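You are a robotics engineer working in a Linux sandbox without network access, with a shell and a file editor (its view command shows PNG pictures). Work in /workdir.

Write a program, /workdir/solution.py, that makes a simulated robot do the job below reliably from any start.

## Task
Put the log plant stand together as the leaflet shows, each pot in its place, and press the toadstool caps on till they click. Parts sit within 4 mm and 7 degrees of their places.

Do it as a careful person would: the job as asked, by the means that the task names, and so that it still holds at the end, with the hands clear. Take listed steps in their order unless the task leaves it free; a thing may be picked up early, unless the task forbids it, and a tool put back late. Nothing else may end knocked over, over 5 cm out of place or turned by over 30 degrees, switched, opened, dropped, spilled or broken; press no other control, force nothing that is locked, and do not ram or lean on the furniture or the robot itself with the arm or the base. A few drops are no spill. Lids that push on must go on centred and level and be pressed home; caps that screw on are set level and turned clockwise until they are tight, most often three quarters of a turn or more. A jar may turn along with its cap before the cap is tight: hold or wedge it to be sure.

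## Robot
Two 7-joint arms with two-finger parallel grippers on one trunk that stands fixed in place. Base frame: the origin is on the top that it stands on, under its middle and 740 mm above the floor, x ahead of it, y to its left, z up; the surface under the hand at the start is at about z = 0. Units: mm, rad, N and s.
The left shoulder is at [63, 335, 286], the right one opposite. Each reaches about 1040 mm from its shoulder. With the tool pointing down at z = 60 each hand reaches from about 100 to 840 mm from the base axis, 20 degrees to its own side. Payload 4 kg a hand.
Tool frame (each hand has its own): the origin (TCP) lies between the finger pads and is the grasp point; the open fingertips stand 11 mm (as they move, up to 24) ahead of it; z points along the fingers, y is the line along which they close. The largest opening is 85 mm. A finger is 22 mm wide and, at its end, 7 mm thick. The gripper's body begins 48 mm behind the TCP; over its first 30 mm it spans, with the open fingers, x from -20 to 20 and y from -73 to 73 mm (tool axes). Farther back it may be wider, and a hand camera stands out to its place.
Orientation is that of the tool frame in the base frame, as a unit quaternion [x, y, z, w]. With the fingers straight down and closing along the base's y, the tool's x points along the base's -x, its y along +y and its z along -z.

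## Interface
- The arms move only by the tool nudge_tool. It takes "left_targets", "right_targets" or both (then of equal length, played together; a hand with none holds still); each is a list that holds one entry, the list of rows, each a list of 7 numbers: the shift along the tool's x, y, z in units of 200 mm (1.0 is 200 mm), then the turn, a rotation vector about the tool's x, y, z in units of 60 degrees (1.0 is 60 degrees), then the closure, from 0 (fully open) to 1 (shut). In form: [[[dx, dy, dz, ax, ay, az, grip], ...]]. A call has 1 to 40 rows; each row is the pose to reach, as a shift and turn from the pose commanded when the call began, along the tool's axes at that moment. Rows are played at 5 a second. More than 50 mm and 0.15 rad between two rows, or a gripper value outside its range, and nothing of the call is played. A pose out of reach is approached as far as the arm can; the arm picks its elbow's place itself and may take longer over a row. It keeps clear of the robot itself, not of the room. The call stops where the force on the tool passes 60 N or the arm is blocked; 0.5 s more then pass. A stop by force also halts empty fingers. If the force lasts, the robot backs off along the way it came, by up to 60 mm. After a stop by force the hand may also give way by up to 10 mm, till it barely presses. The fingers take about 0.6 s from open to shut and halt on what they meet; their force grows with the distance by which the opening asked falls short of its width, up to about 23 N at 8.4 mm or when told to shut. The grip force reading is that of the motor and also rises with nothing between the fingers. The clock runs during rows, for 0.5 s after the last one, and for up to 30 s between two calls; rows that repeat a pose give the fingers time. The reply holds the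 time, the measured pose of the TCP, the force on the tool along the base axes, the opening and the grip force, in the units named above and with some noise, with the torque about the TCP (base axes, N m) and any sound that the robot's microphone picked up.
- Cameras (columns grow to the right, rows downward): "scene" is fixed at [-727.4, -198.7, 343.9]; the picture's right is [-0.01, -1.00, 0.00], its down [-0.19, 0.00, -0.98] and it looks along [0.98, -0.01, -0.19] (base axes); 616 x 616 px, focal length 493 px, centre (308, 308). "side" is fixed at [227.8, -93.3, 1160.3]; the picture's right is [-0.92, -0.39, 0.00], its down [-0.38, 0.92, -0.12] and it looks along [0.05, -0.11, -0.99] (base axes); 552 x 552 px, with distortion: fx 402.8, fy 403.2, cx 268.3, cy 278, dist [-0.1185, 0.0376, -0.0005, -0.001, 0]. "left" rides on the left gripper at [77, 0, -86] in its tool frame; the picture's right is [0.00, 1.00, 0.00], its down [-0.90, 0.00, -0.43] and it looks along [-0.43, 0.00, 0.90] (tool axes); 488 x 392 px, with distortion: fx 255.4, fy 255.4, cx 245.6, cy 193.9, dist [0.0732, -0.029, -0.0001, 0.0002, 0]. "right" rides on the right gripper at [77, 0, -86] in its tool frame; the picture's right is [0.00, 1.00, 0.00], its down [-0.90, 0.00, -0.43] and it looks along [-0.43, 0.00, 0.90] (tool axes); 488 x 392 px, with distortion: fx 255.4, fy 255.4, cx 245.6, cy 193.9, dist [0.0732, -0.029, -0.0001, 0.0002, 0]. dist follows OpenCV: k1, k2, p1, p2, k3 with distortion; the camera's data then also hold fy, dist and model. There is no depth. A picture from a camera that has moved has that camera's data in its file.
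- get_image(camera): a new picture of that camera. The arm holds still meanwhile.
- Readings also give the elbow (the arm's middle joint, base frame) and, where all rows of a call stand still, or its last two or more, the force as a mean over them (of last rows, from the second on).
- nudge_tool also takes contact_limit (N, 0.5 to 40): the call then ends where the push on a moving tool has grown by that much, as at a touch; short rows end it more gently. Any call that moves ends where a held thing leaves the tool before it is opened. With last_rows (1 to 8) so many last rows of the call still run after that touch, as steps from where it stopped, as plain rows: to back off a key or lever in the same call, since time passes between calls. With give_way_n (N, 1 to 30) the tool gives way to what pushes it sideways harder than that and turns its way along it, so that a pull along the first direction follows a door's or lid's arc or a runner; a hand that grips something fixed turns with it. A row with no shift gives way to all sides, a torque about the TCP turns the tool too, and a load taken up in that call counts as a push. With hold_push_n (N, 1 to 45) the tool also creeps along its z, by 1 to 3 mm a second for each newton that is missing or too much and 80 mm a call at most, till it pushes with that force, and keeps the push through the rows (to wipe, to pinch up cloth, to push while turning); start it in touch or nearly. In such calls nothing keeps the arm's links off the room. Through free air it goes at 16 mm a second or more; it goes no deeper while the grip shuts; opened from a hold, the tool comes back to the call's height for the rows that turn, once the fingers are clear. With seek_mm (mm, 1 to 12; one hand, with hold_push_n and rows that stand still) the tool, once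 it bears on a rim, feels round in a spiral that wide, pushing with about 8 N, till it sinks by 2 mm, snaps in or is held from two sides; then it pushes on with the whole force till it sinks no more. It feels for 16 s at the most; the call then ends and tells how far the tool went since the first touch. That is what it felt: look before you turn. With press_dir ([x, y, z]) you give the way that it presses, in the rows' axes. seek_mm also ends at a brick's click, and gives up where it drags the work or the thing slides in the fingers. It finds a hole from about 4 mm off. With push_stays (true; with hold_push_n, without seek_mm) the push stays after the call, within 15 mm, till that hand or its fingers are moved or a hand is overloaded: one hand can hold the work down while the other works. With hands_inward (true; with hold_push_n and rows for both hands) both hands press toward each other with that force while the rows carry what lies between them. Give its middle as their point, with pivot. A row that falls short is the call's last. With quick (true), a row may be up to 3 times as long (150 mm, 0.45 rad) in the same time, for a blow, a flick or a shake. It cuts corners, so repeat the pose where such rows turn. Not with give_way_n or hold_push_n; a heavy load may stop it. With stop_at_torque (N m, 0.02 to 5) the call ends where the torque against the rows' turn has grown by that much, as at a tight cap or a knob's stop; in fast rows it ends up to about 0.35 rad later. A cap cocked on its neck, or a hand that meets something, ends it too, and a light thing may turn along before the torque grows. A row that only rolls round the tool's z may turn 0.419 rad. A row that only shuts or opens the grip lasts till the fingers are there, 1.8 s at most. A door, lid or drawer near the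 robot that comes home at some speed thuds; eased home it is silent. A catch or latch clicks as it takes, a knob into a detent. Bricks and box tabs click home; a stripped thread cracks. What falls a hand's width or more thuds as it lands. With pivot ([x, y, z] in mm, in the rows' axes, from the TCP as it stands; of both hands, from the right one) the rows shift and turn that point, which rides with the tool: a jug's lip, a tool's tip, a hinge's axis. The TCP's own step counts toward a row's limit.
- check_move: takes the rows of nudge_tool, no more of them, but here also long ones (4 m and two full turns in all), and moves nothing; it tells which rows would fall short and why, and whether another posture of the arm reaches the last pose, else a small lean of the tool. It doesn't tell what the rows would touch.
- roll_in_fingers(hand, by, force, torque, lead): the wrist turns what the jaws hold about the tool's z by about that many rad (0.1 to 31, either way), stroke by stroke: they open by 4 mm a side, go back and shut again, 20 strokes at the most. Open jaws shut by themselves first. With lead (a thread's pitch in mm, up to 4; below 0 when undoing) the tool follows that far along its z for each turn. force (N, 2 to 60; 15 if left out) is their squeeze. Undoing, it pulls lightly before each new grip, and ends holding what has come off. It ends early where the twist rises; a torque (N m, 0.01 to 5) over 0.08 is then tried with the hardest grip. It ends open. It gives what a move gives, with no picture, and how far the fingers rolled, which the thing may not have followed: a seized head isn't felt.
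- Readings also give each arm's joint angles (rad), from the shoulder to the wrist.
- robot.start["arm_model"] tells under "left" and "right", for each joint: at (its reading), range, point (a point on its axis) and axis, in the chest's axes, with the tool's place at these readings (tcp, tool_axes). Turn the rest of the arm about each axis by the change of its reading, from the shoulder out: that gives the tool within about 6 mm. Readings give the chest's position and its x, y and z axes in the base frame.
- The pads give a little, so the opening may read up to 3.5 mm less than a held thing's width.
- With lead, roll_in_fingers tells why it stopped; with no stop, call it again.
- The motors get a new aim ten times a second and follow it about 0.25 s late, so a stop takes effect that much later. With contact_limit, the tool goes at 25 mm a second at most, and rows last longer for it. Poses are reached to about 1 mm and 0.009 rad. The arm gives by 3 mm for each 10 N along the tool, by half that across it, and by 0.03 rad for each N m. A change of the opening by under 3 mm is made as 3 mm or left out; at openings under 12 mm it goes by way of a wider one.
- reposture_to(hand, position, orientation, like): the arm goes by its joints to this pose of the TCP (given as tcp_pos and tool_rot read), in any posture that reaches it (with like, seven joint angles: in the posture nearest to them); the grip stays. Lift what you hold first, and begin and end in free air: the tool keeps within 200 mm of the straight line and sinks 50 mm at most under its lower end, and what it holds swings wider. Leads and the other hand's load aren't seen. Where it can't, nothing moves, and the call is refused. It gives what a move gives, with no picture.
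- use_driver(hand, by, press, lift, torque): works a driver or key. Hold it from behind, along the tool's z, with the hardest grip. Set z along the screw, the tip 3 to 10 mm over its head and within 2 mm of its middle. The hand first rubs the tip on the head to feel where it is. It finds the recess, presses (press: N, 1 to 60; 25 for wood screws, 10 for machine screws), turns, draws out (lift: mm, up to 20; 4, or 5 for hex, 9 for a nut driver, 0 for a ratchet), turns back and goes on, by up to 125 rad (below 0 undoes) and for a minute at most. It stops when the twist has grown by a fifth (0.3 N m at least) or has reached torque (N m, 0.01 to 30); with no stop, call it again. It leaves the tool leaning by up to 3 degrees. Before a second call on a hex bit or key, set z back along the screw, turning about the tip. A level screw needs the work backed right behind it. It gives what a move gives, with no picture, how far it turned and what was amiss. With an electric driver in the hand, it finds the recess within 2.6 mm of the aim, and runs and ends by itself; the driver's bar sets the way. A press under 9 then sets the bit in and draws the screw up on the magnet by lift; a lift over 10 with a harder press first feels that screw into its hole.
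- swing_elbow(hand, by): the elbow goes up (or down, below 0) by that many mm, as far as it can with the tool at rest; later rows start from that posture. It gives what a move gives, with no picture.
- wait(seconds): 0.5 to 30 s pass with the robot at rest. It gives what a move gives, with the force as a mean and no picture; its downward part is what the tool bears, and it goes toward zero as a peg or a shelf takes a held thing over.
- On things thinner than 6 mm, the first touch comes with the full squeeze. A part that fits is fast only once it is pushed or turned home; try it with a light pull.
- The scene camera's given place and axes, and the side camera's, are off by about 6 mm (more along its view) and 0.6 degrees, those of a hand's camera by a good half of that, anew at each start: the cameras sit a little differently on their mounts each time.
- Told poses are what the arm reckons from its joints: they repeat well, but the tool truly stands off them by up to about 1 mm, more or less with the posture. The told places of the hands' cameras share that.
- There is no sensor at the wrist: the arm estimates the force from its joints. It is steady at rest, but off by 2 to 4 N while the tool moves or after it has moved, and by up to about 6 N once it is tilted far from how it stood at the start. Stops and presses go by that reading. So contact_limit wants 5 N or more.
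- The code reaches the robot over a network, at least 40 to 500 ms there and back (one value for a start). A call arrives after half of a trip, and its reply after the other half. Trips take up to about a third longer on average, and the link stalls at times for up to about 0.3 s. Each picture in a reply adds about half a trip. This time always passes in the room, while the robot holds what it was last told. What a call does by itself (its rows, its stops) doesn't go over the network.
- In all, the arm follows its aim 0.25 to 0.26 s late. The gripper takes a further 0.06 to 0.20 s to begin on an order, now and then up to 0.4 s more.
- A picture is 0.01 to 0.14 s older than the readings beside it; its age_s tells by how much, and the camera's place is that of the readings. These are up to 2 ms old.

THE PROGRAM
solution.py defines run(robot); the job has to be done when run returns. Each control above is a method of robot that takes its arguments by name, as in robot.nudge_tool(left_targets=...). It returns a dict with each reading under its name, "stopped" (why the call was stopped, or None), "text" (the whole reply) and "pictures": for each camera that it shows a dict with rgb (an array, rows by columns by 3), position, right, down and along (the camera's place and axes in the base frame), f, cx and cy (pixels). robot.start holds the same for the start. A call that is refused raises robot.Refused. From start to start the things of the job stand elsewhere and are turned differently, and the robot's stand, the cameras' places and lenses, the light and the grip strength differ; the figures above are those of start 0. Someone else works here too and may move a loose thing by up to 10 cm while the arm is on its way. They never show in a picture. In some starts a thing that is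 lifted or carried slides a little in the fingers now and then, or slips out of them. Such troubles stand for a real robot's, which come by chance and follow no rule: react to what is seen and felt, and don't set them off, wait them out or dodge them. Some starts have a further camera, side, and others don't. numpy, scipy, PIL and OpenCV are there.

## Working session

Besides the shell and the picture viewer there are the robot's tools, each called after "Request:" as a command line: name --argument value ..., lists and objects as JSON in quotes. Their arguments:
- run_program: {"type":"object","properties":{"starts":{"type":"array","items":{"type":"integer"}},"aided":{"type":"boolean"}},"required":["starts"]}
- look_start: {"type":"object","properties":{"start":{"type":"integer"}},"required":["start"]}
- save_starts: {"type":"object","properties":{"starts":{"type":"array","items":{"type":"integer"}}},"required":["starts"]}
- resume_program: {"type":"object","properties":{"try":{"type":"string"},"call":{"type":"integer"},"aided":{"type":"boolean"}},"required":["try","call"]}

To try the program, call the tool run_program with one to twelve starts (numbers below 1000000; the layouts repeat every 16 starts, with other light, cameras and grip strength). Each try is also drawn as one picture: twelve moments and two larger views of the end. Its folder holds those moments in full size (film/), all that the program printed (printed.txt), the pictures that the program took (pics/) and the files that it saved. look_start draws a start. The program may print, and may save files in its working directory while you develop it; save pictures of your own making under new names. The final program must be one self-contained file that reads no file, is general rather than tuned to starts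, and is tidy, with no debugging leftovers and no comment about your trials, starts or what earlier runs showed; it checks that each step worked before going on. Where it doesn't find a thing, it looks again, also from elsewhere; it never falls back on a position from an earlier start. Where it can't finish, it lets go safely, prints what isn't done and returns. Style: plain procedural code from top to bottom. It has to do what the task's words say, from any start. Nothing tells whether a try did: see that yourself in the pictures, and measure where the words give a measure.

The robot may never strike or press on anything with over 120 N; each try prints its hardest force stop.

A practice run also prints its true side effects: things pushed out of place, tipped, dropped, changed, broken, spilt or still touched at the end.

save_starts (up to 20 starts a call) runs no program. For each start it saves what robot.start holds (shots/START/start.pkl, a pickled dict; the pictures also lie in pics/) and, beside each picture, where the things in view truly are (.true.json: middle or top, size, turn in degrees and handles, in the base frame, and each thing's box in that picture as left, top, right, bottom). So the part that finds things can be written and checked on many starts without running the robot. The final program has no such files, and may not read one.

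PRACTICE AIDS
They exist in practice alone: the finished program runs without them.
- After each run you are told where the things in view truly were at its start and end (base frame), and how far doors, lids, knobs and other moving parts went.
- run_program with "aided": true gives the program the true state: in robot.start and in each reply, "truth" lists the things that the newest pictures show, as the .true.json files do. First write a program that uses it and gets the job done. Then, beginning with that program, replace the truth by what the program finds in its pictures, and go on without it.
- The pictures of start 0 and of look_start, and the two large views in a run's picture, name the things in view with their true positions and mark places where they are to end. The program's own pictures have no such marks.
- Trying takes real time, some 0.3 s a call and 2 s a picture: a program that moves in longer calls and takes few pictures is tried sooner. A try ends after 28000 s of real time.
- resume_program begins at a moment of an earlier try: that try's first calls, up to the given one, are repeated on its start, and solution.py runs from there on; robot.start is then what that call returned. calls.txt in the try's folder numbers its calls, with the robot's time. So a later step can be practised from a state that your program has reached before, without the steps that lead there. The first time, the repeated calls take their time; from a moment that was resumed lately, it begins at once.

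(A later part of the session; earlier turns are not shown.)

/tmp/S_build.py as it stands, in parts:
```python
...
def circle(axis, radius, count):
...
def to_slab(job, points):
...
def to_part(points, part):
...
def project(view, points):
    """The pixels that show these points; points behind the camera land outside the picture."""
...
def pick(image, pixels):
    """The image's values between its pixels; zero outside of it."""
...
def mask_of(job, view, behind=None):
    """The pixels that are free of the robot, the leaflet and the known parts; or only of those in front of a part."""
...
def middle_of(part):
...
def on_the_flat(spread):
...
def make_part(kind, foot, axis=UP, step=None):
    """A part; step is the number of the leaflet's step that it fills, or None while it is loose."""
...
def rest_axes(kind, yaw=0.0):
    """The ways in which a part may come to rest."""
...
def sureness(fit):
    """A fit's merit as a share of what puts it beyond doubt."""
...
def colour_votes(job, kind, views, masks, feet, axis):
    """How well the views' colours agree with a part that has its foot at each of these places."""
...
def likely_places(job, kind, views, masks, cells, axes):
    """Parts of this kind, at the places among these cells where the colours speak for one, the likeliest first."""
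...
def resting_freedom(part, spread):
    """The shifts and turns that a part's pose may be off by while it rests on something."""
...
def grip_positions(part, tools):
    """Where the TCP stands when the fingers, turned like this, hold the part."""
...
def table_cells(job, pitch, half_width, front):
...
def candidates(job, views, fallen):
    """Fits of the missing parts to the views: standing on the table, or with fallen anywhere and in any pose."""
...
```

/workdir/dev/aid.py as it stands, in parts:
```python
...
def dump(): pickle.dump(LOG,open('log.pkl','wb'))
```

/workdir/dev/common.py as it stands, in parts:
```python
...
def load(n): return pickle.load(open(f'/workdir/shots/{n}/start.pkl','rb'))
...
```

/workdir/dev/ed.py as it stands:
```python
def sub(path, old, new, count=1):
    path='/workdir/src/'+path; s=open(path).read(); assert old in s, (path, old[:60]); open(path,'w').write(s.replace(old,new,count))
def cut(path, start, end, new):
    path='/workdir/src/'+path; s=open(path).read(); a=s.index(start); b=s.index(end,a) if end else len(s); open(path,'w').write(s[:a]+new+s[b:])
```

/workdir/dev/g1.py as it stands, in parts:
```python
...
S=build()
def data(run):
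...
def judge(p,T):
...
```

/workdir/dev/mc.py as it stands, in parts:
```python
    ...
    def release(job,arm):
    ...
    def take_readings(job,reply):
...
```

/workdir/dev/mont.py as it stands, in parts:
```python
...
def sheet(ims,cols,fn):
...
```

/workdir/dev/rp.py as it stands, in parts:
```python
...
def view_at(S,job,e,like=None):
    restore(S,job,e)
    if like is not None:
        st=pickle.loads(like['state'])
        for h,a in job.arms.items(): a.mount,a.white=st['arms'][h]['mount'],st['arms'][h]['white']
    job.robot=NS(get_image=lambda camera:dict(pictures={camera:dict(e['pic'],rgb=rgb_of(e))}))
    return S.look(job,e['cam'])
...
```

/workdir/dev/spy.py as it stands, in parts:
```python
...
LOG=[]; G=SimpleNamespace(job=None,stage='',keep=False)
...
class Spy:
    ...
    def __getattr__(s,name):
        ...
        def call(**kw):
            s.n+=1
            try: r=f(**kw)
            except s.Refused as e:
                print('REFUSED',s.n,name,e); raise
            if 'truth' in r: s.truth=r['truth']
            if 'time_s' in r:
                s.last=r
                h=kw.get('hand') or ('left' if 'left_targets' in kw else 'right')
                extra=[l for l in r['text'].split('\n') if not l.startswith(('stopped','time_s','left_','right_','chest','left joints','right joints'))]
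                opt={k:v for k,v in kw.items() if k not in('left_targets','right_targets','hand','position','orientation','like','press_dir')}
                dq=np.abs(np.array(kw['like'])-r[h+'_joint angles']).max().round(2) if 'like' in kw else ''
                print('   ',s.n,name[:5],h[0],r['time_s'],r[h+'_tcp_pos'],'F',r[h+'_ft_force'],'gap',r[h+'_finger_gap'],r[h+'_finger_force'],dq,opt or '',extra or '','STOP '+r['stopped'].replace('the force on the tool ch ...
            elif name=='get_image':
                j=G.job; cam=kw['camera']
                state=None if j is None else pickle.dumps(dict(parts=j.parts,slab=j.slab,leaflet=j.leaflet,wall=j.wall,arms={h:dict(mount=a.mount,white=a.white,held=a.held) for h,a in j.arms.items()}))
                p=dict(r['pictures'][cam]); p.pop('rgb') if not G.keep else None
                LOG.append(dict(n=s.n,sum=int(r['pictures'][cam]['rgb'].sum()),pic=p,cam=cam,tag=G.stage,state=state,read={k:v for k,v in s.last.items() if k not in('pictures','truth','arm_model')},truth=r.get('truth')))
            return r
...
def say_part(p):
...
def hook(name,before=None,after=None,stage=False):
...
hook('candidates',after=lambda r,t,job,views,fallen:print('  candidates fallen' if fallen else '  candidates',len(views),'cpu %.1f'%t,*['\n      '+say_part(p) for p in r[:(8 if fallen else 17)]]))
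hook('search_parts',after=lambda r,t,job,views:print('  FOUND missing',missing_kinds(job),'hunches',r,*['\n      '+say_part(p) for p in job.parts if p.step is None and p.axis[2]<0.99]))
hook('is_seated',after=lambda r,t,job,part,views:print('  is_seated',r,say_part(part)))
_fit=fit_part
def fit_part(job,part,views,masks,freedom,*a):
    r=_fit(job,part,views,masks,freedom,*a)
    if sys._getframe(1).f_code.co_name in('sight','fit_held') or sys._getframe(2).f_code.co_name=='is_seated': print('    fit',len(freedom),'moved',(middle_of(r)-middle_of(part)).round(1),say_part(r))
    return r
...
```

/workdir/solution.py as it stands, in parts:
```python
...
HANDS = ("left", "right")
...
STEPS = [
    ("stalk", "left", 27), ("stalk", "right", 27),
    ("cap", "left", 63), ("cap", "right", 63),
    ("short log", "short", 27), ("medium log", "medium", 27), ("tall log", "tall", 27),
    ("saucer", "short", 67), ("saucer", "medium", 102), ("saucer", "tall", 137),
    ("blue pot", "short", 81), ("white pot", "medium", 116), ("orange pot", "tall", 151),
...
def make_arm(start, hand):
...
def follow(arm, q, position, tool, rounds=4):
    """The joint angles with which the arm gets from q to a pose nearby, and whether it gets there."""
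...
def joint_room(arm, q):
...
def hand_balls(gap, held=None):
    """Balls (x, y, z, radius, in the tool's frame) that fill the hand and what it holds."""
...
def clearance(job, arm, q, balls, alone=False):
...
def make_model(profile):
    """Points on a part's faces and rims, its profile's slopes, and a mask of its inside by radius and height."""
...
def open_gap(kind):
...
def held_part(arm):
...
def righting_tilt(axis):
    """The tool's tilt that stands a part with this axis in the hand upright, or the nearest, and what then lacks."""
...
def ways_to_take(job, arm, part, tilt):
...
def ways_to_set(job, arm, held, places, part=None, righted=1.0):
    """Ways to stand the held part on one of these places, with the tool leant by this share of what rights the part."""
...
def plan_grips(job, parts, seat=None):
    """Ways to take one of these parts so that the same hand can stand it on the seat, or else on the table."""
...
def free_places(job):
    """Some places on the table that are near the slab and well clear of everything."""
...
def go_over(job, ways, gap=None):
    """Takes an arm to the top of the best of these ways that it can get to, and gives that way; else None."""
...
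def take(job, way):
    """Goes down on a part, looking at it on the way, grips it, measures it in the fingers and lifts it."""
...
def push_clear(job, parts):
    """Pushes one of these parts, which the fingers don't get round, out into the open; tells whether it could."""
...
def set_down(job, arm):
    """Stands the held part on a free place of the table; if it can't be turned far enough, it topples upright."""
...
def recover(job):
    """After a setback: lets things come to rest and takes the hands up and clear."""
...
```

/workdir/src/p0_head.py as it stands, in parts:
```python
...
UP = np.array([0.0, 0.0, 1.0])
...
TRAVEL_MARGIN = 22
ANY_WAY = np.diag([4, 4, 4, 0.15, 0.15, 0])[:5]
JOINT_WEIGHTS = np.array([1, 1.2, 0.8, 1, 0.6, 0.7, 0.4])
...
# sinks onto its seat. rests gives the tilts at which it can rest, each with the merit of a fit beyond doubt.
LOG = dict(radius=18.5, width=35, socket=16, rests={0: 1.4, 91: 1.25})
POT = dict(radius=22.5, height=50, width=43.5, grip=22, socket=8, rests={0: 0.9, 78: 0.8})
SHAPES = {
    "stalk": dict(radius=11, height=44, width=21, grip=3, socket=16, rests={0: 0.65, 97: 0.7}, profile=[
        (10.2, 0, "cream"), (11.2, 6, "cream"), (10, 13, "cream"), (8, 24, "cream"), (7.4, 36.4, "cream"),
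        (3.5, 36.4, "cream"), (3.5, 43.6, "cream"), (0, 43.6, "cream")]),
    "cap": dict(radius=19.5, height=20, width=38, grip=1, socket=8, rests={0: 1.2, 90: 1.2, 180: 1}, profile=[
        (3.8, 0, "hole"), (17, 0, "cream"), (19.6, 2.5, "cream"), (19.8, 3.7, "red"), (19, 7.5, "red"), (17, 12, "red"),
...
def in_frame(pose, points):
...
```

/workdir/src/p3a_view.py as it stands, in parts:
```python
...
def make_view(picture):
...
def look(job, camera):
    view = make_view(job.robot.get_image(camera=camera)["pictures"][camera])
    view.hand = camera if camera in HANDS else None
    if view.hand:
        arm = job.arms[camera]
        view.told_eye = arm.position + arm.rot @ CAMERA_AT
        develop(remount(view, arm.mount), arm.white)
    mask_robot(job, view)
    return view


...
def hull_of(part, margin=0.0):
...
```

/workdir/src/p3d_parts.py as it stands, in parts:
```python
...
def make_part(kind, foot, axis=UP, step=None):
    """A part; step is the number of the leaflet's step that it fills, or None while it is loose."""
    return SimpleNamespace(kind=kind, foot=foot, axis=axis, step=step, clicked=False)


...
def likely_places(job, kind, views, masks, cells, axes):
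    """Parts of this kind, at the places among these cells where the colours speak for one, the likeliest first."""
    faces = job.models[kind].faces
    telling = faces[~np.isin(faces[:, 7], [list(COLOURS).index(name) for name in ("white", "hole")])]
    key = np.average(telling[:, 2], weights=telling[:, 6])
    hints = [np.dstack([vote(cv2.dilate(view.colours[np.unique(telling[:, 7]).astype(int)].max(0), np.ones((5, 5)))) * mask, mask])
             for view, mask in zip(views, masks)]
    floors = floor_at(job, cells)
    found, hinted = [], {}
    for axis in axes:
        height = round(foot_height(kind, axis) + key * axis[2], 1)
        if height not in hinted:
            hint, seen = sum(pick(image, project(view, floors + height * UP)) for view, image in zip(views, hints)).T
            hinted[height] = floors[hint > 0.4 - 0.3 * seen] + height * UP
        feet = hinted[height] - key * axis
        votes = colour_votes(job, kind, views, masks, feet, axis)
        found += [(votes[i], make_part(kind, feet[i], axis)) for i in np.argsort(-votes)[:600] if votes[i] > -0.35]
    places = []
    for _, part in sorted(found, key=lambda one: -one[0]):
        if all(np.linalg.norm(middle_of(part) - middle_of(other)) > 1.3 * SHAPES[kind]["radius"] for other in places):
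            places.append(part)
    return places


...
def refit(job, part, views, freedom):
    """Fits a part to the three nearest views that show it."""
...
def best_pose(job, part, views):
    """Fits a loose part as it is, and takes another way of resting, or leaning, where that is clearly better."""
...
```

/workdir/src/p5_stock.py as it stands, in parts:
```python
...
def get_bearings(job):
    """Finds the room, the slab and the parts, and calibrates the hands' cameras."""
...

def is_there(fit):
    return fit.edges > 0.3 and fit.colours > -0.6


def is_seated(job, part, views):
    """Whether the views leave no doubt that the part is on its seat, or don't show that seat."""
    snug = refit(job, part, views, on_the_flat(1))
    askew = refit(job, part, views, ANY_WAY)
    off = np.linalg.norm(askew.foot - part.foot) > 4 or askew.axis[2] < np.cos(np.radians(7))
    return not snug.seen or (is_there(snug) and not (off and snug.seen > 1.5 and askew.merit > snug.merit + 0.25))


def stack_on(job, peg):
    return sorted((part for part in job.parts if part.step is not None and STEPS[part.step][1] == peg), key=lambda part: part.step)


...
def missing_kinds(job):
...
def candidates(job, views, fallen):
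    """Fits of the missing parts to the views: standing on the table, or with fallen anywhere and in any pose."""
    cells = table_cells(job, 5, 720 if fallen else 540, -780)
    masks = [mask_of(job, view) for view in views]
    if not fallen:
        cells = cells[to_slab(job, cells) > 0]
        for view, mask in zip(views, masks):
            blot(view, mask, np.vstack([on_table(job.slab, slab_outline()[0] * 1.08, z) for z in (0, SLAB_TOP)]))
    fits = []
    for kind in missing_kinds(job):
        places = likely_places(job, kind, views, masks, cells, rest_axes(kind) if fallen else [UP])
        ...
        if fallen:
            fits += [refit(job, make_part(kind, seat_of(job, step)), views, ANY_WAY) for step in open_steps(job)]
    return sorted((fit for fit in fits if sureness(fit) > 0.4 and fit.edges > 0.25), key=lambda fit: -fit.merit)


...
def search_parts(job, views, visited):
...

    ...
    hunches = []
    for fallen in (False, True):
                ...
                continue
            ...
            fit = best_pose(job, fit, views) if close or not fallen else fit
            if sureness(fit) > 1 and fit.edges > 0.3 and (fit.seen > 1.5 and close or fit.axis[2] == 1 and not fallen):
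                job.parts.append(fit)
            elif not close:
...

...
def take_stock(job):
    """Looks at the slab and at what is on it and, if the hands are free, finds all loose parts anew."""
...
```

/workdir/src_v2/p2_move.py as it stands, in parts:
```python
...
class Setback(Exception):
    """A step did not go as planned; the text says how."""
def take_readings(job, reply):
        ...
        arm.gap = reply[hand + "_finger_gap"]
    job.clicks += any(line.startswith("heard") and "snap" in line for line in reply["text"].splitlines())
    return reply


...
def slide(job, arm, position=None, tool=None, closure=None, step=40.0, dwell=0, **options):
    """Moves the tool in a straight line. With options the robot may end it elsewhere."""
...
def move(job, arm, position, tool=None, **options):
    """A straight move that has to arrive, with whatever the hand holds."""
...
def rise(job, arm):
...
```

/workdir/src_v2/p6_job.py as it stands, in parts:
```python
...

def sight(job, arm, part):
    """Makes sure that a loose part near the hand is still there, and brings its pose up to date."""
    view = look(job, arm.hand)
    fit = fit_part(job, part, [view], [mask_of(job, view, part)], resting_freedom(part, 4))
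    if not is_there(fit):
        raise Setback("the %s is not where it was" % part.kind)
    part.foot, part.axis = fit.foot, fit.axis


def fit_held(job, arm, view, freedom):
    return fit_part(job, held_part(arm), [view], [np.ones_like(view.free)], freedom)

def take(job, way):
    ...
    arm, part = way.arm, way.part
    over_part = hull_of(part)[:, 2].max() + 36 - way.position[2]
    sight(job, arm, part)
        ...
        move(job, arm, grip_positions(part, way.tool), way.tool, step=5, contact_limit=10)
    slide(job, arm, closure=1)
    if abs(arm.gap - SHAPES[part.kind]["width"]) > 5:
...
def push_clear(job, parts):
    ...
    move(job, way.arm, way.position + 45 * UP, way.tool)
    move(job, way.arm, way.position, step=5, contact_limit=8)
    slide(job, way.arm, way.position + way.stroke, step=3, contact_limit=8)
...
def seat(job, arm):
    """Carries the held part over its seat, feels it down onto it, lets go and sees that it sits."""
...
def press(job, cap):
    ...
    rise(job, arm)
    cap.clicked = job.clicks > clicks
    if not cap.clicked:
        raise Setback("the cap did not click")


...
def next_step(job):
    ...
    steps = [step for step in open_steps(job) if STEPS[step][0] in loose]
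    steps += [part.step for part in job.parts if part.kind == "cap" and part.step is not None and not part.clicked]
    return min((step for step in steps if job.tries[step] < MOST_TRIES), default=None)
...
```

```bash
cd /workdir/dev; python - <<'EOF'
from ed import *
cut('p5_stock.py','def is_there(','def stack_on(','''def is_there(fit):
    return fit.edges > 0.32 and fit.colours > -0.55


def is_seated(job, part, views):
    """Whether the views leave no doubt that the part is on its seat, or don't show that seat."""
    snug = refit(job, part, views, on_the_flat(1))
    askew = refit(job, part, views, ANY_WAY)
    off = np.linalg.norm(askew.foot - part.foot) > 4 or askew.axis[2] < np.cos(np.radians(7))
    # A stalk takes on the slab's tint, so only its outline tells.
    there = snug.edges > 0.18 if part.kind == "stalk" else is_there(snug)
    return not snug.seen or (there and not (off and snug.seen > 1.5 and askew.merit > snug.merit + 0.25))


''')
cut('p6_job.py','def sight(','def fit_held(','''def sight(job, arm, part):
    """Makes sure that a loose part is near the hand, and brings its pose up to date; tells whether it is as thought."""
    fit = best_pose(job, part, [look(job, arm.hand)])
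    if not is_there(fit):
        raise Setback("the %s is not where it was" % part.kind)
    as_thought = fit.axis @ part.axis > 0.94 and np.linalg.norm(middle_of(fit) - middle_of(part)) < 8
    part.foot, part.axis = fit.foot, fit.axis
    return as_thought


''')
cut('p6_job.py','''    over_part = hull_of(part)''','''    slide(job, arm, closure=1)''','''    over_part = min(hull_of(part)[:, 2].max() + 36 - way.position[2], way.lift)
    for height, pace in ((over_part, {}), (0, GENTLY), (0, GENTLY)):
        if not sight(job, arm, part):
            return rise(job, arm)
        target = grip_positions(part, way.tool) + height * UP
        if np.linalg.norm(target - arm.aim) > 1.5:
            move(job, arm, target, way.tool, **pace)
''')
sub('p0_head.py','''ANY_WAY =''','''GENTLY = dict(step=5, contact_limit=10)
ANY_WAY =''')
sub('p6_job.py','move(job, way.arm, way.position, step=5, contact_limit=8)','move(job, way.arm, way.position, **GENTLY)')
sub('p6_job.py','''    cap.clicked = job.clicks > clicks
    if not cap.clicked:
        raise Setback("the cap did not click")
''','''    cap.clicked, cap.presses = job.clicks > clicks, cap.presses + 1
    job.stale = not cap.clicked and cap.presses == 1
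''')
sub('p3d_parts.py','clicked=False)','clicked=False, presses=0)')
sub('p6_job.py','''    steps += [part.step for part in job.parts if part.kind == "cap" and part.step is not None and not part.clicked]''','''    steps += [cap.step for cap in job.parts if cap.kind == "cap" and cap.step is not None and not cap.clicked and cap.presses < 3]''')
sub('p2_move.py','''    job.clicks += any(line.startswith("heard") and "snap" in line for line in reply["text"].splitlines())
    return reply
''','''    return listen(job, reply)


def listen(job, reply):
    job.clicks += any(line.startswith("heard") and "snap" in line for line in reply["text"].splitlines())
    return reply
''')
sub('p3a_view.py','make_view(job.robot.get_image(camera=camera)["pictures"][camera])','make_view(listen(job, job.robot.get_image(camera=camera))["pictures"][camera])')
s=open('rp.py').read().replace("dict(pictures={camera:","dict(text='',pictures={camera:"); open('rp.py','w').write(s)
s=open('spy.py').read()
s=s.replace("hook('search_parts',after=lambda r,t,job,views:print('  FOUND missing',missing_kinds(job),'hunches',r,","hook('search_parts',after=lambda r,t,job,views,vis:print('  FOUND cpu %.1f missing'%t,missing_kinds(job),'visited',np.round(vis[-1:]),'hunches',np.round(r[:3]).tolist(),")
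s=s.replace("_fit=fit_part","hook('sight',after=lambda r,t,job,arm,part:None if r else print('  SIGHT changed',say_part(part)))\nhook('best_pose',after=lambda r,t,job,part,views:print('    best moved',(middle_of(r)-middle_of(part)).round(1),say_part(r)) if len(views)==1 or r.axis[2]<1 else None)\n_fit=fit_part")
s=s.replace("in('sight','fit_held')","=='fit_held'")
s=s.replace("j=G.job; cam=kw['camera']","j=G.job; cam=kw['camera']\n                if 'heard' in r['text']: print('HEARD IN PICTURE',r['text'])")
open('spy.py','w').write(s)
EOF
(python g7.py "[12,15,16]" > /tmp/a.txt &  python g7.py "[17,19,20]" > /tmp/b.txt; wait); cat /tmp/a.txt /tmp/b.txt; sed -n 1,200p mc.py
```

```text
===== 12
tall log   [  50. -122.   16.] cpu 4 rank [0] of 3 axis 1.00 OK  tall log   mid [  50. -122.   17.] tilt  90 e1.31 c0.52 m1.83 s3.0 | tall log d1 tilt 90
saucer     [ 723. -405.   11.] cpu 4 rank [0] of 2 axis 1.00 OK  saucer     mid [ 723. -405.   11.] tilt 180 e1.34 c0.90 m2.24 s3.0 | saucer d1 tilt 180
short log  [190.  47.  17.] cpu 3 rank [0] of 1 axis 1.00 OK  short log  mid [190.  47.  18.] tilt  91 e0.85 c0.41 m1.26 s3.0 | short log d2 tilt 92
stalk      [ 487. -251.   10.] cpu 2 rank [0] of 3 axis 1.00 OK  stalk      mid [ 487. -251.    9.] tilt  97 e0.80 c0.80 m1.60 s3.0 | stalk d1 tilt 96
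cap        [ 51. -35.  12.] cpu 1 rank [] of 0 axis 0.85 BAD cap        mid [ 53. -37.  10.] tilt 180 e0.71 c0.70 m1.42 s2.6 | cap d4 tilt 148
===== 15
tall log   [256. -32.  17.] cpu 4 rank [0] of 3 axis 1.00 OK  tall log   mid [256. -32.  18.] tilt  90 e1.66 c0.49 m2.15 s3.0 | tall log d1 tilt 91
white pot  [ 161. -446.   21.] cpu 5 rank [] of 0 axis 1.00 OK  white pot  mid [ 161. -446.   21.] tilt  78 e0.64 c0.25 m0.89 s3.0 | white pot d1 tilt 78
stalk      [  -9. -138.   10.] cpu 2 rank [0] of 3 axis 1.00 OK  stalk      mid [  -9. -138.    9.] tilt  97 e0.64 c0.74 m1.37 s3.0 | stalk d1 tilt 96
stalk      [83. 68. 10.] cpu 2 rank [0] of 5 axis 1.00 OK  stalk      mid [83. 68.  9.] tilt  95 e0.59 c0.80 m1.39 s3.0 | stalk d2 tilt 96
cap        [ 249. -108.   10.] cpu 1 rank [0] of 1 axis 1.00 OK  cap        mid [ 249. -108.   10.] tilt 180 e0.97 c0.75 m1.72 s3.0 | cap d1 tilt 180
===== 16
tall log   [435. -56.  17.] cpu 5 rank [0] of 3 axis 1.00 OK  tall log   mid [434. -56.  17.] tilt  90 e1.40 c0.56 m1.96 s3.0 | tall log d2 tilt 90
saucer     [ 306. -481.   24.] cpu 4 rank [0] of 1 axis 1.00 BAD saucer     mid [ 306. -481.   15.] tilt 152 e1.11 c0.87 m1.99 s3.0 | saucer d9 tilt 152
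short log  [ 61. 194.  18.] cpu 2 rank [0] of 2 axis 1.00 OK  short log  mid [ 61. 194.  19.] tilt  91 e1.15 c0.60 m1.75 s2.8 | short log d3 tilt 92
stalk      [507. -67.  10.] cpu 1 rank [0] of 2 axis 1.00 OK  stalk      mid [507. -67.   9.] tilt  97 e0.73 c0.84 m1.57 s2.9 | stalk d2 tilt 96
cap        [179. 168.  10.] cpu 1 rank [0] of 1 axis 1.00 OK  cap        mid [179. 168.  10.] tilt 180 e1.00 c0.76 m1.76 s3.0 | cap d2 tilt 180
===== 17
tall log   [115. -71.  17.] cpu 5 rank [0] of 5 axis 1.00 OK  tall log   mid [115. -71.  18.] tilt  91 e1.61 c0.57 m2.18 s3.0 | tall log d1 tilt 90
white pot  [ 143. -408.   21.] cpu 6 rank [0] of 1 axis 1.00 OK  white pot  mid [ 144. -408.   22.] tilt  77 e0.56 c0.17 m0.73 s3.0 | white pot d1 tilt 78
stalk      [243. -96.  10.] cpu 2 rank [0] of 2 axis 1.00 OK  stalk      mid [243. -95.   9.] tilt  96 e0.64 c0.76 m1.40 s3.0 | stalk d1 tilt 96
cap        [132.  64.  10.] cpu 1 rank [0] of 2 axis 1.00 OK  cap        mid [132.  64.  10.] tilt 180 e0.87 c0.62 m1.49 s3.0 | cap d2 tilt 180
===== 19
medium log [-118.  114.   18.] cpu 3 rank [0] of 2 axis 1.00 OK  medium log mid [-118.  114.   18.] tilt  90 e1.41 c0.58 m1.99 s3.0 | medium log d1 tilt 91
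stalk      [ 513. -267.   10.] cpu 1 rank [0] of 3 axis 1.00 OK  stalk      mid [ 513. -266.    8.] tilt  98 e0.74 c0.42 m1.17 s3.0 | stalk d2 tilt 96
cap        [ 39. -54.  10.] cpu 1 rank [0] of 1 axis 1.00 OK  cap        mid [ 39. -54.  10.] tilt 180 e0.94 c0.36 m1.30 s2.8 | cap d1 tilt 180
===== 20
tall log   [ 131. -119.   17.] cpu 4 rank [0] of 4 axis 1.00 OK  tall log   mid [ 131. -119.   17.] tilt  91 e1.53 c0.54 m2.08 s3.0 | tall log d1 tilt 90
saucer     [ 577. -267.   28.] cpu 4 rank [0] of 2 axis -1.00 OK  saucer     mid [ 577. -267.   28.] tilt  94 e1.13 c0.45 m1.58 s3.0 | saucer d1 tilt 85
saucer     [ 560. -153.   28.] cpu 3 rank [0] of 2 axis 1.00 OK  saucer     mid [ 560. -153.   28.] tilt  90 e1.06 c0.56 m1.62 s3.0 | saucer d0 tilt 90
stalk      [295.  33.   9.] cpu 1 rank [0] of 4 axis 1.00 OK  stalk      mid [295.  33.   9.] tilt  97 e0.67 c0.68 m1.35 s3.0 | stalk d2 tilt 96
cap        [47. 89. 20.] cpu 1 rank [0] of 1 axis 1.00 OK  cap        mid [47. 89. 18.] tilt  85 e1.22 c0.51 m1.73 s3.0 | cap d2 tilt 84
"""Monte Carlo of the planner and the job's logic with a kinematic mock: python mc.py first last [drop probability]"""
import sys; sys.path.insert(0,'/workdir/dev')
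from world import *
import time,copy,traceback
NS=types.SimpleNamespace
np.set_printoptions(linewidth=220,suppress=True,precision=2)
def simulate(seed,pdrop,verbose=False,S=None):
    S=S or build(); n=seed%16; rng=np.random.default_rng(seed+1000); UP=S.UP
    W=true_job(S,n); start=load(n); ev=[]; st=NS(t=0.,moved=False,drop_in=None,minc=99,push=None)
    W.parts=[S.make_part(p.kind,p.foot) for p in W.parts]
    say=lambda *a:(ev.append(' '.join(map(str,a))),verbose and print(*a))
    victim=None if rng.random()<0.3 else W.parts[rng.integers(13)]
    def room(part,W=W):
        b=np.array(S.part_balls(part)); c=b[:,:3]
        but=[part]+([W.slab] if S.floor_of(part)>10 else [])
        y=S.in_frame(W.wall,c)[:,1]
        return (np.minimum.reduce([S.to_work(W,c,but),S.to_room(W,c)+W.wall_doubt*300,S.to_robot(W,c),y+800])-b[:,3]).min()
    def shove():
        for k in range(200):
            d=rng.uniform(40,100)*S.ring(1,rng.uniform(0,7))[0]
            if victim is None:
                old=W.slab; W.slab=old+[d[0],d[1],rng.normal(0,0.05)]
                rim=S.on_table(W.slab,S.slab_outline()[0]*1.08,10)
                if min(S.to_work(W,rim,[W.slab]).min(),S.to_room(W,rim).min(),S.to_robot(W,rim).min())>5: return say('SLAB moved',old,W.slab)
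                W.slab=old
            else:
                old=victim.foot; victim.foot=old+d
                if room(victim)>8: return say('moved',victim.kind,old,victim.foot)
                victim.foot=old
    def land(kind,xy,axis,far):
        for k in range(300):
            if axis is None:
                rests=S.SHAPES[kind]['rests']; tilt=0 if rng.random()<0.25 else np.radians(rests[rng.integers(len(rests))])
                ax=np.sin(tilt)*S.ring(1,rng.uniform(0,7))[0]+np.cos(tilt)*UP
            else: ax=axis
            mid=np.append(xy+rng.normal(0,(12+k)*(far>0)+k/3,2),0); z=27*(S.to_slab(W,mid)<-5)
            p=S.make_part(kind,mid-ax*[1,1,0]*S.SHAPES[kind]['height']/2+(z+S.foot_height(kind,ax))*UP,ax)
            if room(p)>0: break
        if far and z==0:
            lying=abs(ax[2])<0.5; way=np.cross(UP,ax)*rng.choice([-1,1]) if lying else S.ring(1,rng.uniform(0,7))[0]
            for k in range(int(rng.exponential(100 if lying else 40)/2)):
                p.foot=p.foot+2*way
                if room(p)<0: p.foot=p.foot-2*way; break
        W.parts.append(p); say('  lands',kind,S.middle_of(p).round(),'tilt',round(np.degrees(np.arccos(ax[2]))),'room',round(room(p)))
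    def set_q(job,arm,q):
        st.t+=np.abs(q-arm.q).max()/0.33
        arm.q=q; tcp,rot=(a[0] for a in S.forward(arm,q)[:2]); arm.position,arm.rot=tcp,rot
    def maybe_drop(job,arm):
        if arm.held is not None and st.drop_in is not None:
            st.drop_in-=1
            if st.drop_in<0:
                st.drop_in=None; arm.gap=0; say('DROP',arm.held.kind,arm.position.round()); land(arm.held.kind,arm.position[:2],None,1); return True
    def slide(job,arm,position=None,tool=None,closure=None,step=40,dwell=0,**o):
        position=arm.aim if position is None else position; tool=arm.aim_rot if tool is None else tool
        q=arm.q; a=arm.position
        for t in np.linspace(0,1,2+int(np.linalg.norm(position-a)/25))[1:]: q,ok=S.follow(arm,q,a+t*(position-a),tool)
        if not ok[0] or S.joint_room(arm,q)[0]<0: say('UNREACHED',position,q)
        up=position[2]-a[2]
        set_q(job,arm,q[0]); arm.aim,arm.aim_rot=position,tool; st.t+=1.5
        if step==3 and o.get('contact_limit')==8:
            p=min([p for p in W.parts if p.step is None],key=lambda p:S.to_part(a*[1,1,0]+UP*(S.floor_of(p)+8),p)); W.parts=[x for x in W.parts if x is not p]
            say('PUSH',p.kind,S.middle_of(p).round(),(position-a).round()); land(p.kind,(S.middle_of(p)+(position-a)*55/65)[:2],p.axis,0)
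        if closure is not None:
            arm.closure=closure; arm.gap=85*(1-closure)
            if closure==1 and st.taking is not None:
                p=st.taking; st.taking=None; arm.gap=S.SHAPES[p.kind]['width']; W.parts=[x for x in W.parts if x is not p]
                st.drop_in=rng.choice([0,0,0,1,2]) if rng.random()<pdrop else None
        if arm.held is None and arm.gap==0 and o.get('contact_limit')==10: job.clicks+=1
        lost=up>30 and arm.gap>3 and maybe_drop(job,arm)
        return dict(stopped='the held thing left the tool' if lost else None,text='')
    def run_path(job,arm,path):
        arm.clear_z=0; balls=S.hand_balls(arm.gap,arm.held)
        for q in path:
            W.arms=job.arms; W.floor=0; qs=S.between(arm.q,q,0.05); c=S.clearance(W,arm,qs,balls).min()
            st.minc=min(st.minc,c)
            if c<-5: say('NEAR',arm.hand,round(c))
            set_q(job,arm,q); arm.aim,arm.aim_rot=arm.position,arm.rot; st.t+=1.5
            if maybe_drop(job,arm): raise S.Setback('left the hand')
    def sync(job):
        job.slab=W.slab.copy(); job.parts=[]
        for p in W.parts:
            k=copy.copy(p); k.true=p; job.parts.append(k)
    def get_bearings(job):
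        job.leaflet,job.wall=W.leaflet,W.wall; v=S.survey(job,0); job.wall_doubt=0.01; job.slab=W.slab.copy()
        if len(v)<8: say('survey views',len(v))
        for h in (300,170):
            for arm in job.arms.values():
                v=S.look_round(job,[arm],S.on_table(job.slab,(0,0),27),h)
                if len(v)<3: say('cal views',arm.hand,h,len(v))
            sync(job); job.floor=45
        if victim is None: shove(); sync(job)
    def take_stock(job):
        v=S.look_round(job,job.arms.values(),S.on_table(job.slab,(0,0),70),340,tilt=-0.3)
        if not v: raise S.Setback('no camera gets to the slab')
        clicked={p.step for p in job.parts if p.clicked}
        if S.open_steps(job) and all(a.held is None for a in job.arms.values()): S.survey(job,0)
        sync(job)
        for p in job.parts: p.clicked=p.step in clicked
    def sight(job,arm,part):
        t=getattr(part,'true',None)
        if t is victim and t is not None and not st.moved: st.moved=True; shove()
        t=min([p for p in W.parts if p.kind==part.kind and p.step is None],key=lambda p:np.linalg.norm(S.middle_of(p)-S.middle_of(part)))
        if np.linalg.norm(S.middle_of(t)-S.middle_of(part))>12 or t.axis@part.axis<0.95: raise S.Setback('not where it was')
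        part.foot,part.axis=t.foot,t.axis; st.taking=t if sys._getframe(1).f_code.co_name=='take' else None
    st.taking=None; st.stuck=0
    real_release=S.release
    def release(job,arm):
        h=S.held_part(arm); last=job.parts[-1]; st.drop_in=None
        if last.step is not None: W.parts.append(S.make_part(h.kind,last.foot,UP,last.step))
        else:
            lean=np.degrees(np.arccos(np.clip(h.axis[2],-1,1))); sh=S.SHAPES[h.kind]
            tip=68 if h.kind in('cap','saucer') else np.degrees(np.arctan2(sh['profile'][0][0],sh['height']*0.45))-3
            say('SETDOWN',h.kind,S.middle_of(h).round(),'lean',round(lean),'tool',round(np.degrees(np.arccos(np.clip(-arm.rot[2,2],-1,1)))))
            t=np.radians(0 if lean<tip else sh['rests'][-1]); land(h.kind,S.middle_of(h)[:2],np.sin(t)*S.unit(h.axis*[1,1,0]+[1e-6,0,0])+np.cos(t)*UP,0)
        real_release(job,arm)
    def fit_held(job,arm,view,freedom):
        p=S.held_part(arm); p.edges=p.merit=1; return p
    def take_readings(job,reply):
        if reply is start:
            real_tr(job,reply); st.job=job
    real_tr=S.take_readings; real_fp=S.find_path; stats=NS(fail=0,n=0)
    def find_path(job,arm,goal,alone=False):
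        t=time.time(); p=real_fp(job,arm,goal,alone); stats.n+=1; stats.fail+=p is None
        if p is None and time.time()-t>0.1:
            say('nopath',arm.hand,alone,arm.q,goal)
            pickle.dump((n,job.parts,job.slab,job.floor,{h:(a.q,a.gap,a.held) for h,a in job.arms.items()},arm.hand,goal,alone),open('/tmp/nopath.pkl','ab'))
        return p
    real_fetch=S.fetch
    def fetch(job,step):
        st.taking=None
        if verbose: print('fetch',step,S.STEPS[step])
        try: return real_fetch(job,step)
        except S.Setback as e:
            if 'no hand' in str(e):
                j=NS(**{k:v for k,v in vars(job).items() if k!='robot'}); pickle.dump((j,step),open('/tmp/stuck/%d.pkl'%seed,'wb'))
                st.stuck+=1
                if st.stuck>=3: job.unease=99
            raise
    new=dict(slide=slide,run_path=run_path,get_bearings=get_bearings,take_stock=take_stock,sight=sight,release=release,fit_held=fit_held,take_readings=take_readings,
             look=lambda job,c:NS(),track_slab=lambda *a:0,is_seated=lambda *a:True,make_model=lambda p:None,find_path=find_path,fetch=fetch,
             print=lambda *a:say(*a))
    old={k:S.__dict__.get(k) for k in new}; S.__dict__.update(new); t=time.process_time()
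    try: S.run(NS(start=start,wait=lambda seconds:None,Refused=KeyError))
    except Exception: say('CRASH',traceback.format_exc())
    S.__dict__.update(old)
    order=[p.step for p in W.parts if p.step is not None]
    ok=ev[-1].startswith('The plant') and order==list(range(13))
    print('OK  ' if ok else 'FAIL',seed,'t %.0f cpu %.0f minc %.0f paths %d/%d'%(st.t,time.process_time()-t,st.minc,stats.fail,stats.n),*['%s %d'%(k,sum(e.startswith(k) for e in ev)) for k in('DROP','SETDOWN','PUSH','Setback: no','Setback: there','NEAR','UNREACHED','SLAB')],flush=True)
    if not ok or any(e.startswith(('NEAR','UNREACHED')) for e in ev):
        for e in ev[:40]: print('        ',e)
    return st.job,ok
if __name__=='__main__':
    S=build()
    for seed in range(int(sys.argv[1]),int(sys.argv[2])): simulate(seed,float(sys.argv[3]),len(sys.argv)>4,S)
```

```bash
cd /workdir/dev; cat > g11.py <<'EOF'
from g1 import *
F=pickle.load(open('/tmp/fallen_a.pkl','rb'))+pickle.load(open('/tmp/fallen_b.pkl','rb'))
for n,kind in ((15,'white pot'),(12,'cap')):
    job,sv,lr,T=data('012_start%d'%n); P=[p for m,p in F if m==n]; stand=[S.make_part(t.kind,t.mid*[1,1,0]) for t in T if t.tilt<10 and t.mid[2]>0]
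    p=[p for p in P if p.kind==kind][0]; job.parts=stand+[q for q in P if q is not p]
    V=sv[:8]; masks=[S.mask_of(job,v) for v in V]; cells=S.table_cells(job,5,720,-780)
    print([round(float(S.pick(m,S.project(v,S.middle_of(p)[None]))[0]),1) for v,m in zip(V,masks)],S.colour_votes(job,kind,V,masks,p.foot[None],p.axis))
    pl=S.likely_places(job,kind,V,masks,cells,S.rest_axes(kind)); print(len(pl))
    for i,q in enumerate(pl[:60]):
        if i<4 or np.linalg.norm(S.middle_of(q)-S.middle_of(p))<40: print(i,S.colour_votes(job,kind,V,masks,q.foot[None],q.axis),judge(S.refit(job,q,V,S.resting_freedom(q,4)),T)[1])
EOF
python g11.py
cat > g12.py <<'EOF'
"""false fits: everything true is known, each kind in turn is said to be missing"""
from g1 import *
F=pickle.load(open('/tmp/fallen_a.pkl','rb'))+pickle.load(open('/tmp/fallen_b.pkl','rb'))
for n in eval(sys.argv[1]):
    job,sv,lr,T=data('012_start%d'%n); job.parts=[p for m,p in F if m==n]+[S.make_part(t.kind,t.mid*[1,1,0]) for t in T if t.tilt<10 and t.mid[2]>0]
    for kind in ('stalk','cap','short log','tall log','saucer','white pot','orange pot'):
        S.missing_kinds=lambda job:[kind]
        C=[f for f in S.candidates(job,sv[:8]+lr,True) if not any(S.to_part(S.middle_of(f),p)<0 for p in job.parts)]
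        for f in [S.best_pose(job,f,sv[:8]+lr) for f in C[:2]]:
            if S.sureness(f)>0.75: print(n,'%.2f'%S.sureness(f),judge(f,T)[1],S.in_frame(job.wall,f.foot).round(),'slab',S.to_slab(job,S.middle_of(f)).round(),flush=True)
EOF
(python g12.py "range(12,17)" > /tmp/a.txt &  python g12.py "range(17,22)" > /tmp/b.txt; wait); cat /tmp/a.txt /tmp/b.txt
```

```text
[1.0, 0.0, 0.0, 0.0, 1.0, 1.0, 0.0, 1.0] [-0.05]
101
0 [0.05] BAD white pot  mid [78.  6. 21.] tilt  76 e0.05 c0.14 m0.19 s2.2 | stalk d63 tilt 96
1 [-0.02] BAD white pot  mid [  60. -386.   21.] tilt  76 e0.02 c0.14 m0.16 s1.8 | white pot d118 tilt 78
2 [-0.02] BAD white pot  mid [ 61. -26.  22.] tilt  79 e0.09 c0.10 m0.19 s1.8 | stalk d97 tilt 96
3 [-0.02] BAD white pot  mid [ 127. -344.   22.] tilt  77 e0.06 c0.10 m0.15 s2.1 | saucer d57 tilt 0
7 [-0.04] BAD white pot  mid [ 181. -446.   22.] tilt  77 e0.04 c0.10 m0.13 s2.7 | white pot d20 tilt 78
31 [-0.14] OK  white pot  mid [ 162. -446.   20.] tilt  76 e0.53 c0.20 m0.73 s2.5 | white pot d1 tilt 78
[1.0, 1.0, 0.0, 0.0, 1.0, 0.0, 0.0, 0.0] [0.48]
1
0 [0.31] BAD cap        mid [ 46. -37.  20.] tilt  93 e0.19 c0.66 m0.85 s1.0 | cap d10 tilt 148
14 1.36 BAD tall log   mid [-293.  -80.   19.] tilt  74 e0.90 c0.81 m1.71 s0.7 | stalk d333 tilt 0 [-388. -823.    3.] slab 420.0
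16 0.79 BAD saucer     mid [-142.  249.   11.] tilt 180 e1.06 c0.36 m1.42 s3.0 | medium log d176 tilt 0 [-659. -461.   22.] slab 380.0
17 0.83 BAD saucer     mid [268. 415.  29.] tilt  94 e0.63 c0.45 m1.08 s0.7 | cap d379 tilt 180 [-662. -473.   30.] slab 373.0
18 0.91 BAD saucer     mid [-180.  287.    6.] tilt 163 e1.26 c0.38 m1.64 s2.7 | medium log d274 tilt 0 [-570. -466.   16.] slab 402.0
19 1.38 BAD tall log   mid [-436.   67.   22.] tilt 113 e1.17 c0.55 m1.72 s0.4 | medium log d321 tilt 91 [-646. -741.   45.] slab 508.0
19 1.20 BAD saucer     mid [-438.   60.   30.] tilt  89 e1.13 c0.43 m1.56 s0.6 | medium log d325 tilt 91 [-656. -802.   30.] slab 510.0
21 0.96 BAD tall log   mid [-181.  163.   59.] tilt   0 e1.15 c0.19 m1.34 s1.0 | cap d249 tilt 0 [-515. -455.   -0.] slab 299.0
```

```bash
cd /workdir/dev; python - <<'EOF'
from ed import *
sub('p3d_parts.py','for name in ("white", "hole")','for name in ("white", "hole", "soil")')
sub('p5_stock.py','sureness(fit) > 0.4 and fit.edges > 0.25','sureness(fit) > 0.4 and fit.edges > 0.15')
sub('p0_head.py','rests={0: 1.4, 91: 1.25}','rests={0: 1.4, 91: 1.15}')
s=open('mc.py').read()
s=s.replace("rests=S.SHAPES[kind]['rests'];","rests=list(S.SHAPES[kind]['rests'])[1:];").replace("sh['rests'][-1]","list(sh['rests'])[-1]")
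s=s.replace("=='take' else None\n","=='take' else None\n        return True\n")
open('mc.py','w').write(s)
EOF
python g11.py; (python g6.py 0 > /tmp/a.txt &  python g6.py 1 > /tmp/b.txt; wait); grep -h pot /tmp/a.txt /tmp/b.txt
cat > g8.py <<'EOF'
from g1 import *
ims=[]
for n,pt in ((21,(-181,163,59)),):
    job,sv,lr,T=data('012_start%d'%n); pt=np.array(pt,float); print(S.in_frame(job.wall,pt),[(t.kind,t.mid) for t in T])
    V=[v for v in lr+sv if S.pick(v.free,S.project(v,pt[None]))[0]>0.9]
    for v in sorted(V,key=lambda v:np.linalg.norm(v.eye-pt))[:3]:
        im=v.rgb.copy(); cv2.circle(im,tuple(np.int32(S.project(v,pt[None])[0])),30,(255,0,0)); ims.append(im)
sheet(ims,3,'/workdir/view/v.png')
EOF
python g8.py
```

```text
[1.0, 0.0, 0.0, 0.0, 1.0, 1.0, 0.0, 1.0] [-0.05]
15
0 [-0.03] OK  white pot  mid [ 163. -446.   21.] tilt  77 e0.47 c0.20 m0.66 s2.6 | white pot d2 tilt 78
1 [-0.08] BAD white pot  mid [ 197. -450.   21.] tilt  77 e-0.00 c0.03 m0.03 s2.8 | white pot d36 tilt 78
2 [-0.1] BAD white pot  mid [-155.  274.   21.] tilt  79 e0.06 c0.05 m0.11 s2.0 | medium log d284 tilt 0
3 [-0.12] BAD white pot  mid [-62. 302.  21.] tilt  77 e0.02 c0.03 m0.05 s2.6 | medium log d233 tilt 0
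7 [-0.21] OK  white pot  mid [ 157. -447.   20.] tilt  79 e0.31 c0.15 m0.46 s2.5 | white pot d4 tilt 78
11 [-0.27] BAD white pot  mid [ 156. -474.   21.] tilt  79 e0.18 c-0.05 m0.13 s2.0 | white pot d28 tilt 78
[1.0, 1.0, 0.0, 0.0, 1.0, 0.0, 0.0, 0.0] [0.48]
1
0 [0.31] BAD cap        mid [ 46. -37.  20.] tilt  93 e0.19 c0.66 m0.85 s1.0 | cap d10 tilt 148
blue pot    true [(1.04, 0.71, 2.6), (1.06, 0.79, 3.0), (1.21, 0.92, 2.8), (1.22, 0.88, 2.5)] false []
white pot   true [(0.8, 0.59, 2.4), (0.82, 0.53, 2.6), (0.82, 0.62, 3.0), (0.83, 0.61, 2.0)] false []
orange pot  true [(1.32, 0.9, 2.6), (1.33, 0.89, 3.0), (1.33, 0.96, 3.0), (1.34, 0.96, 3.0)] false []
blue pot    true [(1.05, 0.79, 2.7), (1.05, 0.81, 2.8), (1.06, 0.82, 3.0), (1.08, 0.77, 3.0)] false []
white pot   true [(0.72, 0.58, 3.0), (0.72, 0.59, 2.5), (0.84, 0.69, 3.0), (0.87, 0.7, 2.7)] false []
orange pot  true [(1.34, 0.92, 3.0), (1.35, 0.98, 2.4), (1.37, 0.9, 2.8), (1.38, 0.99, 2.7)] false []
[-514.85 -454.39   59.  ] [('tall log', array([114.,  28.,  17.])), ('saucer', array([ 190., -329.,   11.])), ('orange pot', array([ 431., -291.,   25.])), ('medium log', array([  62., -236.,   42.])), ('saucer', array([ 296., -481.,   29.])), ('white pot', array([ 651., -298.,   25.])), ('short log', array([167.,  64.,  25.])), ('saucer', array([ 520., -480.,   11.])), ('blue pot', array([ 527., -310.,   25.])), ('stalk', array([ 131., -326.,    9.])), ('stalk', array([ 358., -128.,   22.])), ('cap', array([49., 80., 10.])), ('cap', array([119., 192.,  10.]))]
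```

View /workdir/view/v.png

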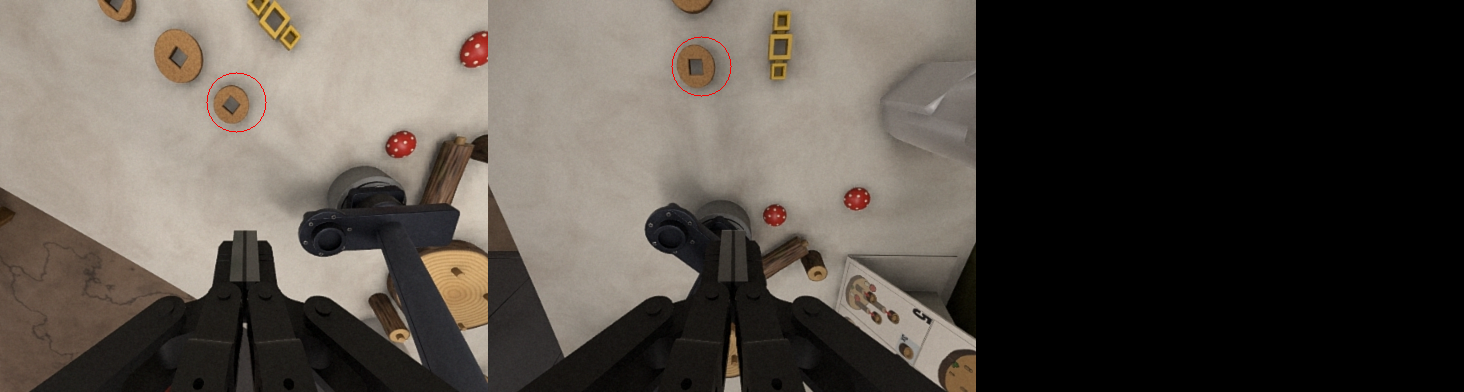

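```bash
cd /workdir/dev; python - <<'EOF'
from ed import *
sub('p5_stock.py','''            if sureness(fit) > 1 and fit.edges > 0.3 and (fit.seen > 1.5 and close or fit.axis[2] == 1 and not fallen):
''','''            sure = fit.edges > 0.3 and sureness(fit) > (1 if fit.seen > 1.5 else 1.2)
            if sure and (close and fit.seen > 1.5 or not fallen and fit.axis[2] == 1):
''')
EOF
cat > e9.py <<'EOF'


def run(robot):
    t=time.time(); robot=Spy(robot)
    job = SimpleNamespace(
        robot=robot, arms={hand: make_arm(robot.start, hand) for hand in HANDS}, random=np.random.default_rng(int(abs(robot.start['left_joint angles'][0]*1e3)+robot.start['pictures']['left']['rgb'].sum())),
        models={kind: make_model(shape["profile"]) for kind, shape in SHAPES.items()},
        leaflet=None, wall=None, wall_doubt=0.07, floor=130, slab=None, parts=[],
        ready=False, stale=False, checked=False, unease=0, clicks=0, tries=[0] * len(STEPS))
    G.job=job; take_readings(job, robot.start); R=job.random
    for arm in job.arms.values(): arm.aim, arm.aim_rot = arm.position, arm.rot
    try:
        for k in range(3):
            try: get_bearings(job); break
            except Setback as e: print('Setback',e); recover(job)
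        job.unease=0
        kinds=['stalk','cap','saucer',R.choice(['short log','medium log','tall log']),R.choice(['blue pot','white pot','orange pot'])]
        for kind in kinds:
            parts=[p for p in job.parts if p.kind==kind]
            part=parts[R.integers(len(parts))]
            try:
                if kind=='saucer' or 'pot' in kind:
                    t0,ri=((75,-0.6),(45,-1))[int(R.random()<0.4)] if kind=='saucer' else (45,-0.8)
                    way=go_over(job,[w for p in parts for arm in job.arms.values() for w in ways_to_take(job,arm,p,np.radians(t0))],open_gap(kind))
                    if way is None: continue
                    take(job,way); arm=way.arm
                    if arm.held is None: continue
                    way=go_over(job,ways_to_set(job,arm,arm.held,free_places(job),righted=ri))
                    if way is None: set_down(job,arm); continue
                    move(job, arm, way.position + 25 * UP, way.tool); slide(job, arm, way.position - 3 * UP, step=3, contact_limit=7)
                    part=held_part(arm); print('LAYING',say_part(part)); job.parts.append(part); release(job,arm); continue
                way=go_over(job,plan_grips(job,[part]),open_gap(kind))
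                if way is None: continue
                take(job,way); arm=way.arm
                if arm.held is None: continue
                for k in range(12):
                    lean=R.uniform(0.6,1.2) if kind in('cap','saucer') else R.uniform(0.3,0.7)
                    tool=arm.aim_rot@Rotation.from_rotvec([0,lean*R.choice([-1,1,1]),0]).as_matrix(); pos=arm.aim+[0,0,R.uniform(0,40)]
                    q=arm.q; good=True
                    for s in np.linspace(0,1,7)[1:]:
                        q,ok=follow(arm,q,arm.aim+s*(pos-arm.aim),arm.aim_rot@Rotation.from_rotvec(s*Rotation.from_matrix(arm.aim_rot.T@tool).as_rotvec()).as_matrix())
                        good&=bool(ok[0] and joint_room(arm,q)[0]>0.1 and clearance(job,arm,q,hand_balls(85,arm.held))[0]>10)
                    if good: slide(job,arm,pos,tool); break
                print('DROPPING',kind,middle_of(held_part(arm)).round(),'lean',np.degrees(np.arccos(held_part(arm).axis[2])).round())
                slide(job,arm,closure=0); arm.held=None; take_readings(job,robot.wait(seconds=2))
            except Setback as e: print('Setback',e); recover(job)
            if not any(part is p for p in job.parts): job.parts.append(part)
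        job.stale=True; job.unease=0; print('RECOVERY',robot.last['time_s']); skip=[]; pushes=0
        for k in range(22):
            if robot.last['time_s']>1300: break
            try:
                holder=next((a for a in job.arms.values() if a.held is not None),None)
                fallen=[p for p in job.parts if p.axis[2]<0.99 and p.kind not in skip]
                if job.stale and holder is None: take_stock(job); job.stale=False
                elif holder is not None: set_down(job,holder); print('  SET',say_part(job.parts[-1]))
                elif fallen:
                    print('>> fetch',say_part(fallen[0]),'pic',len(LOG)); G.stage='fetch'
                    way=go_over(job,plan_grips(job,fallen[:1]),open_gap(fallen[0].kind))
                    if way: print('  take tilt',np.degrees(righting_tilt(UP@way.tool)[0]).round()); take(job,way)
                    elif push_clear(job,fallen[:1]): print('PUSHED'); pushes+=1
                    else: print('STUCK'); skip.append(fallen[0].kind)
                else: break
            except Setback as e: print('Setback',e); recover(job)
        print('ENDED',robot.last['time_s'],missing_kinds(job),[say_part(p) for p in job.parts if p.axis[2]<0.99])
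        if not pushes:
            try: part=job.parts[R.integers(len(job.parts))]; print('TEST PUSH',say_part(part),push_clear(job,[part])); look(job,'left'); look(job,'right')
            except Setback as e: print('Setback',e); recover(job)
    except Exception: print('CRASH',traceback.format_exc())
    print('REAL %.0f'%(time.time()-t)); pickle.dump(LOG,open('log.pkl','wb')); print('\n'*3000)
EOF
cd ..; cat src/p*.py dev/spy.py dev/e9.py > solution.py; python -c "import solution"; cd dev; python mc.py 0 1 0.2
```

```text
OK   0 t 1038 cpu 27 minc 21 paths 0/143 DROP 3 SETDOWN 2 PUSH 1 Setback: no 1 Setback: there 0 NEAR 0 UNREACHED 0 SLAB 0
```

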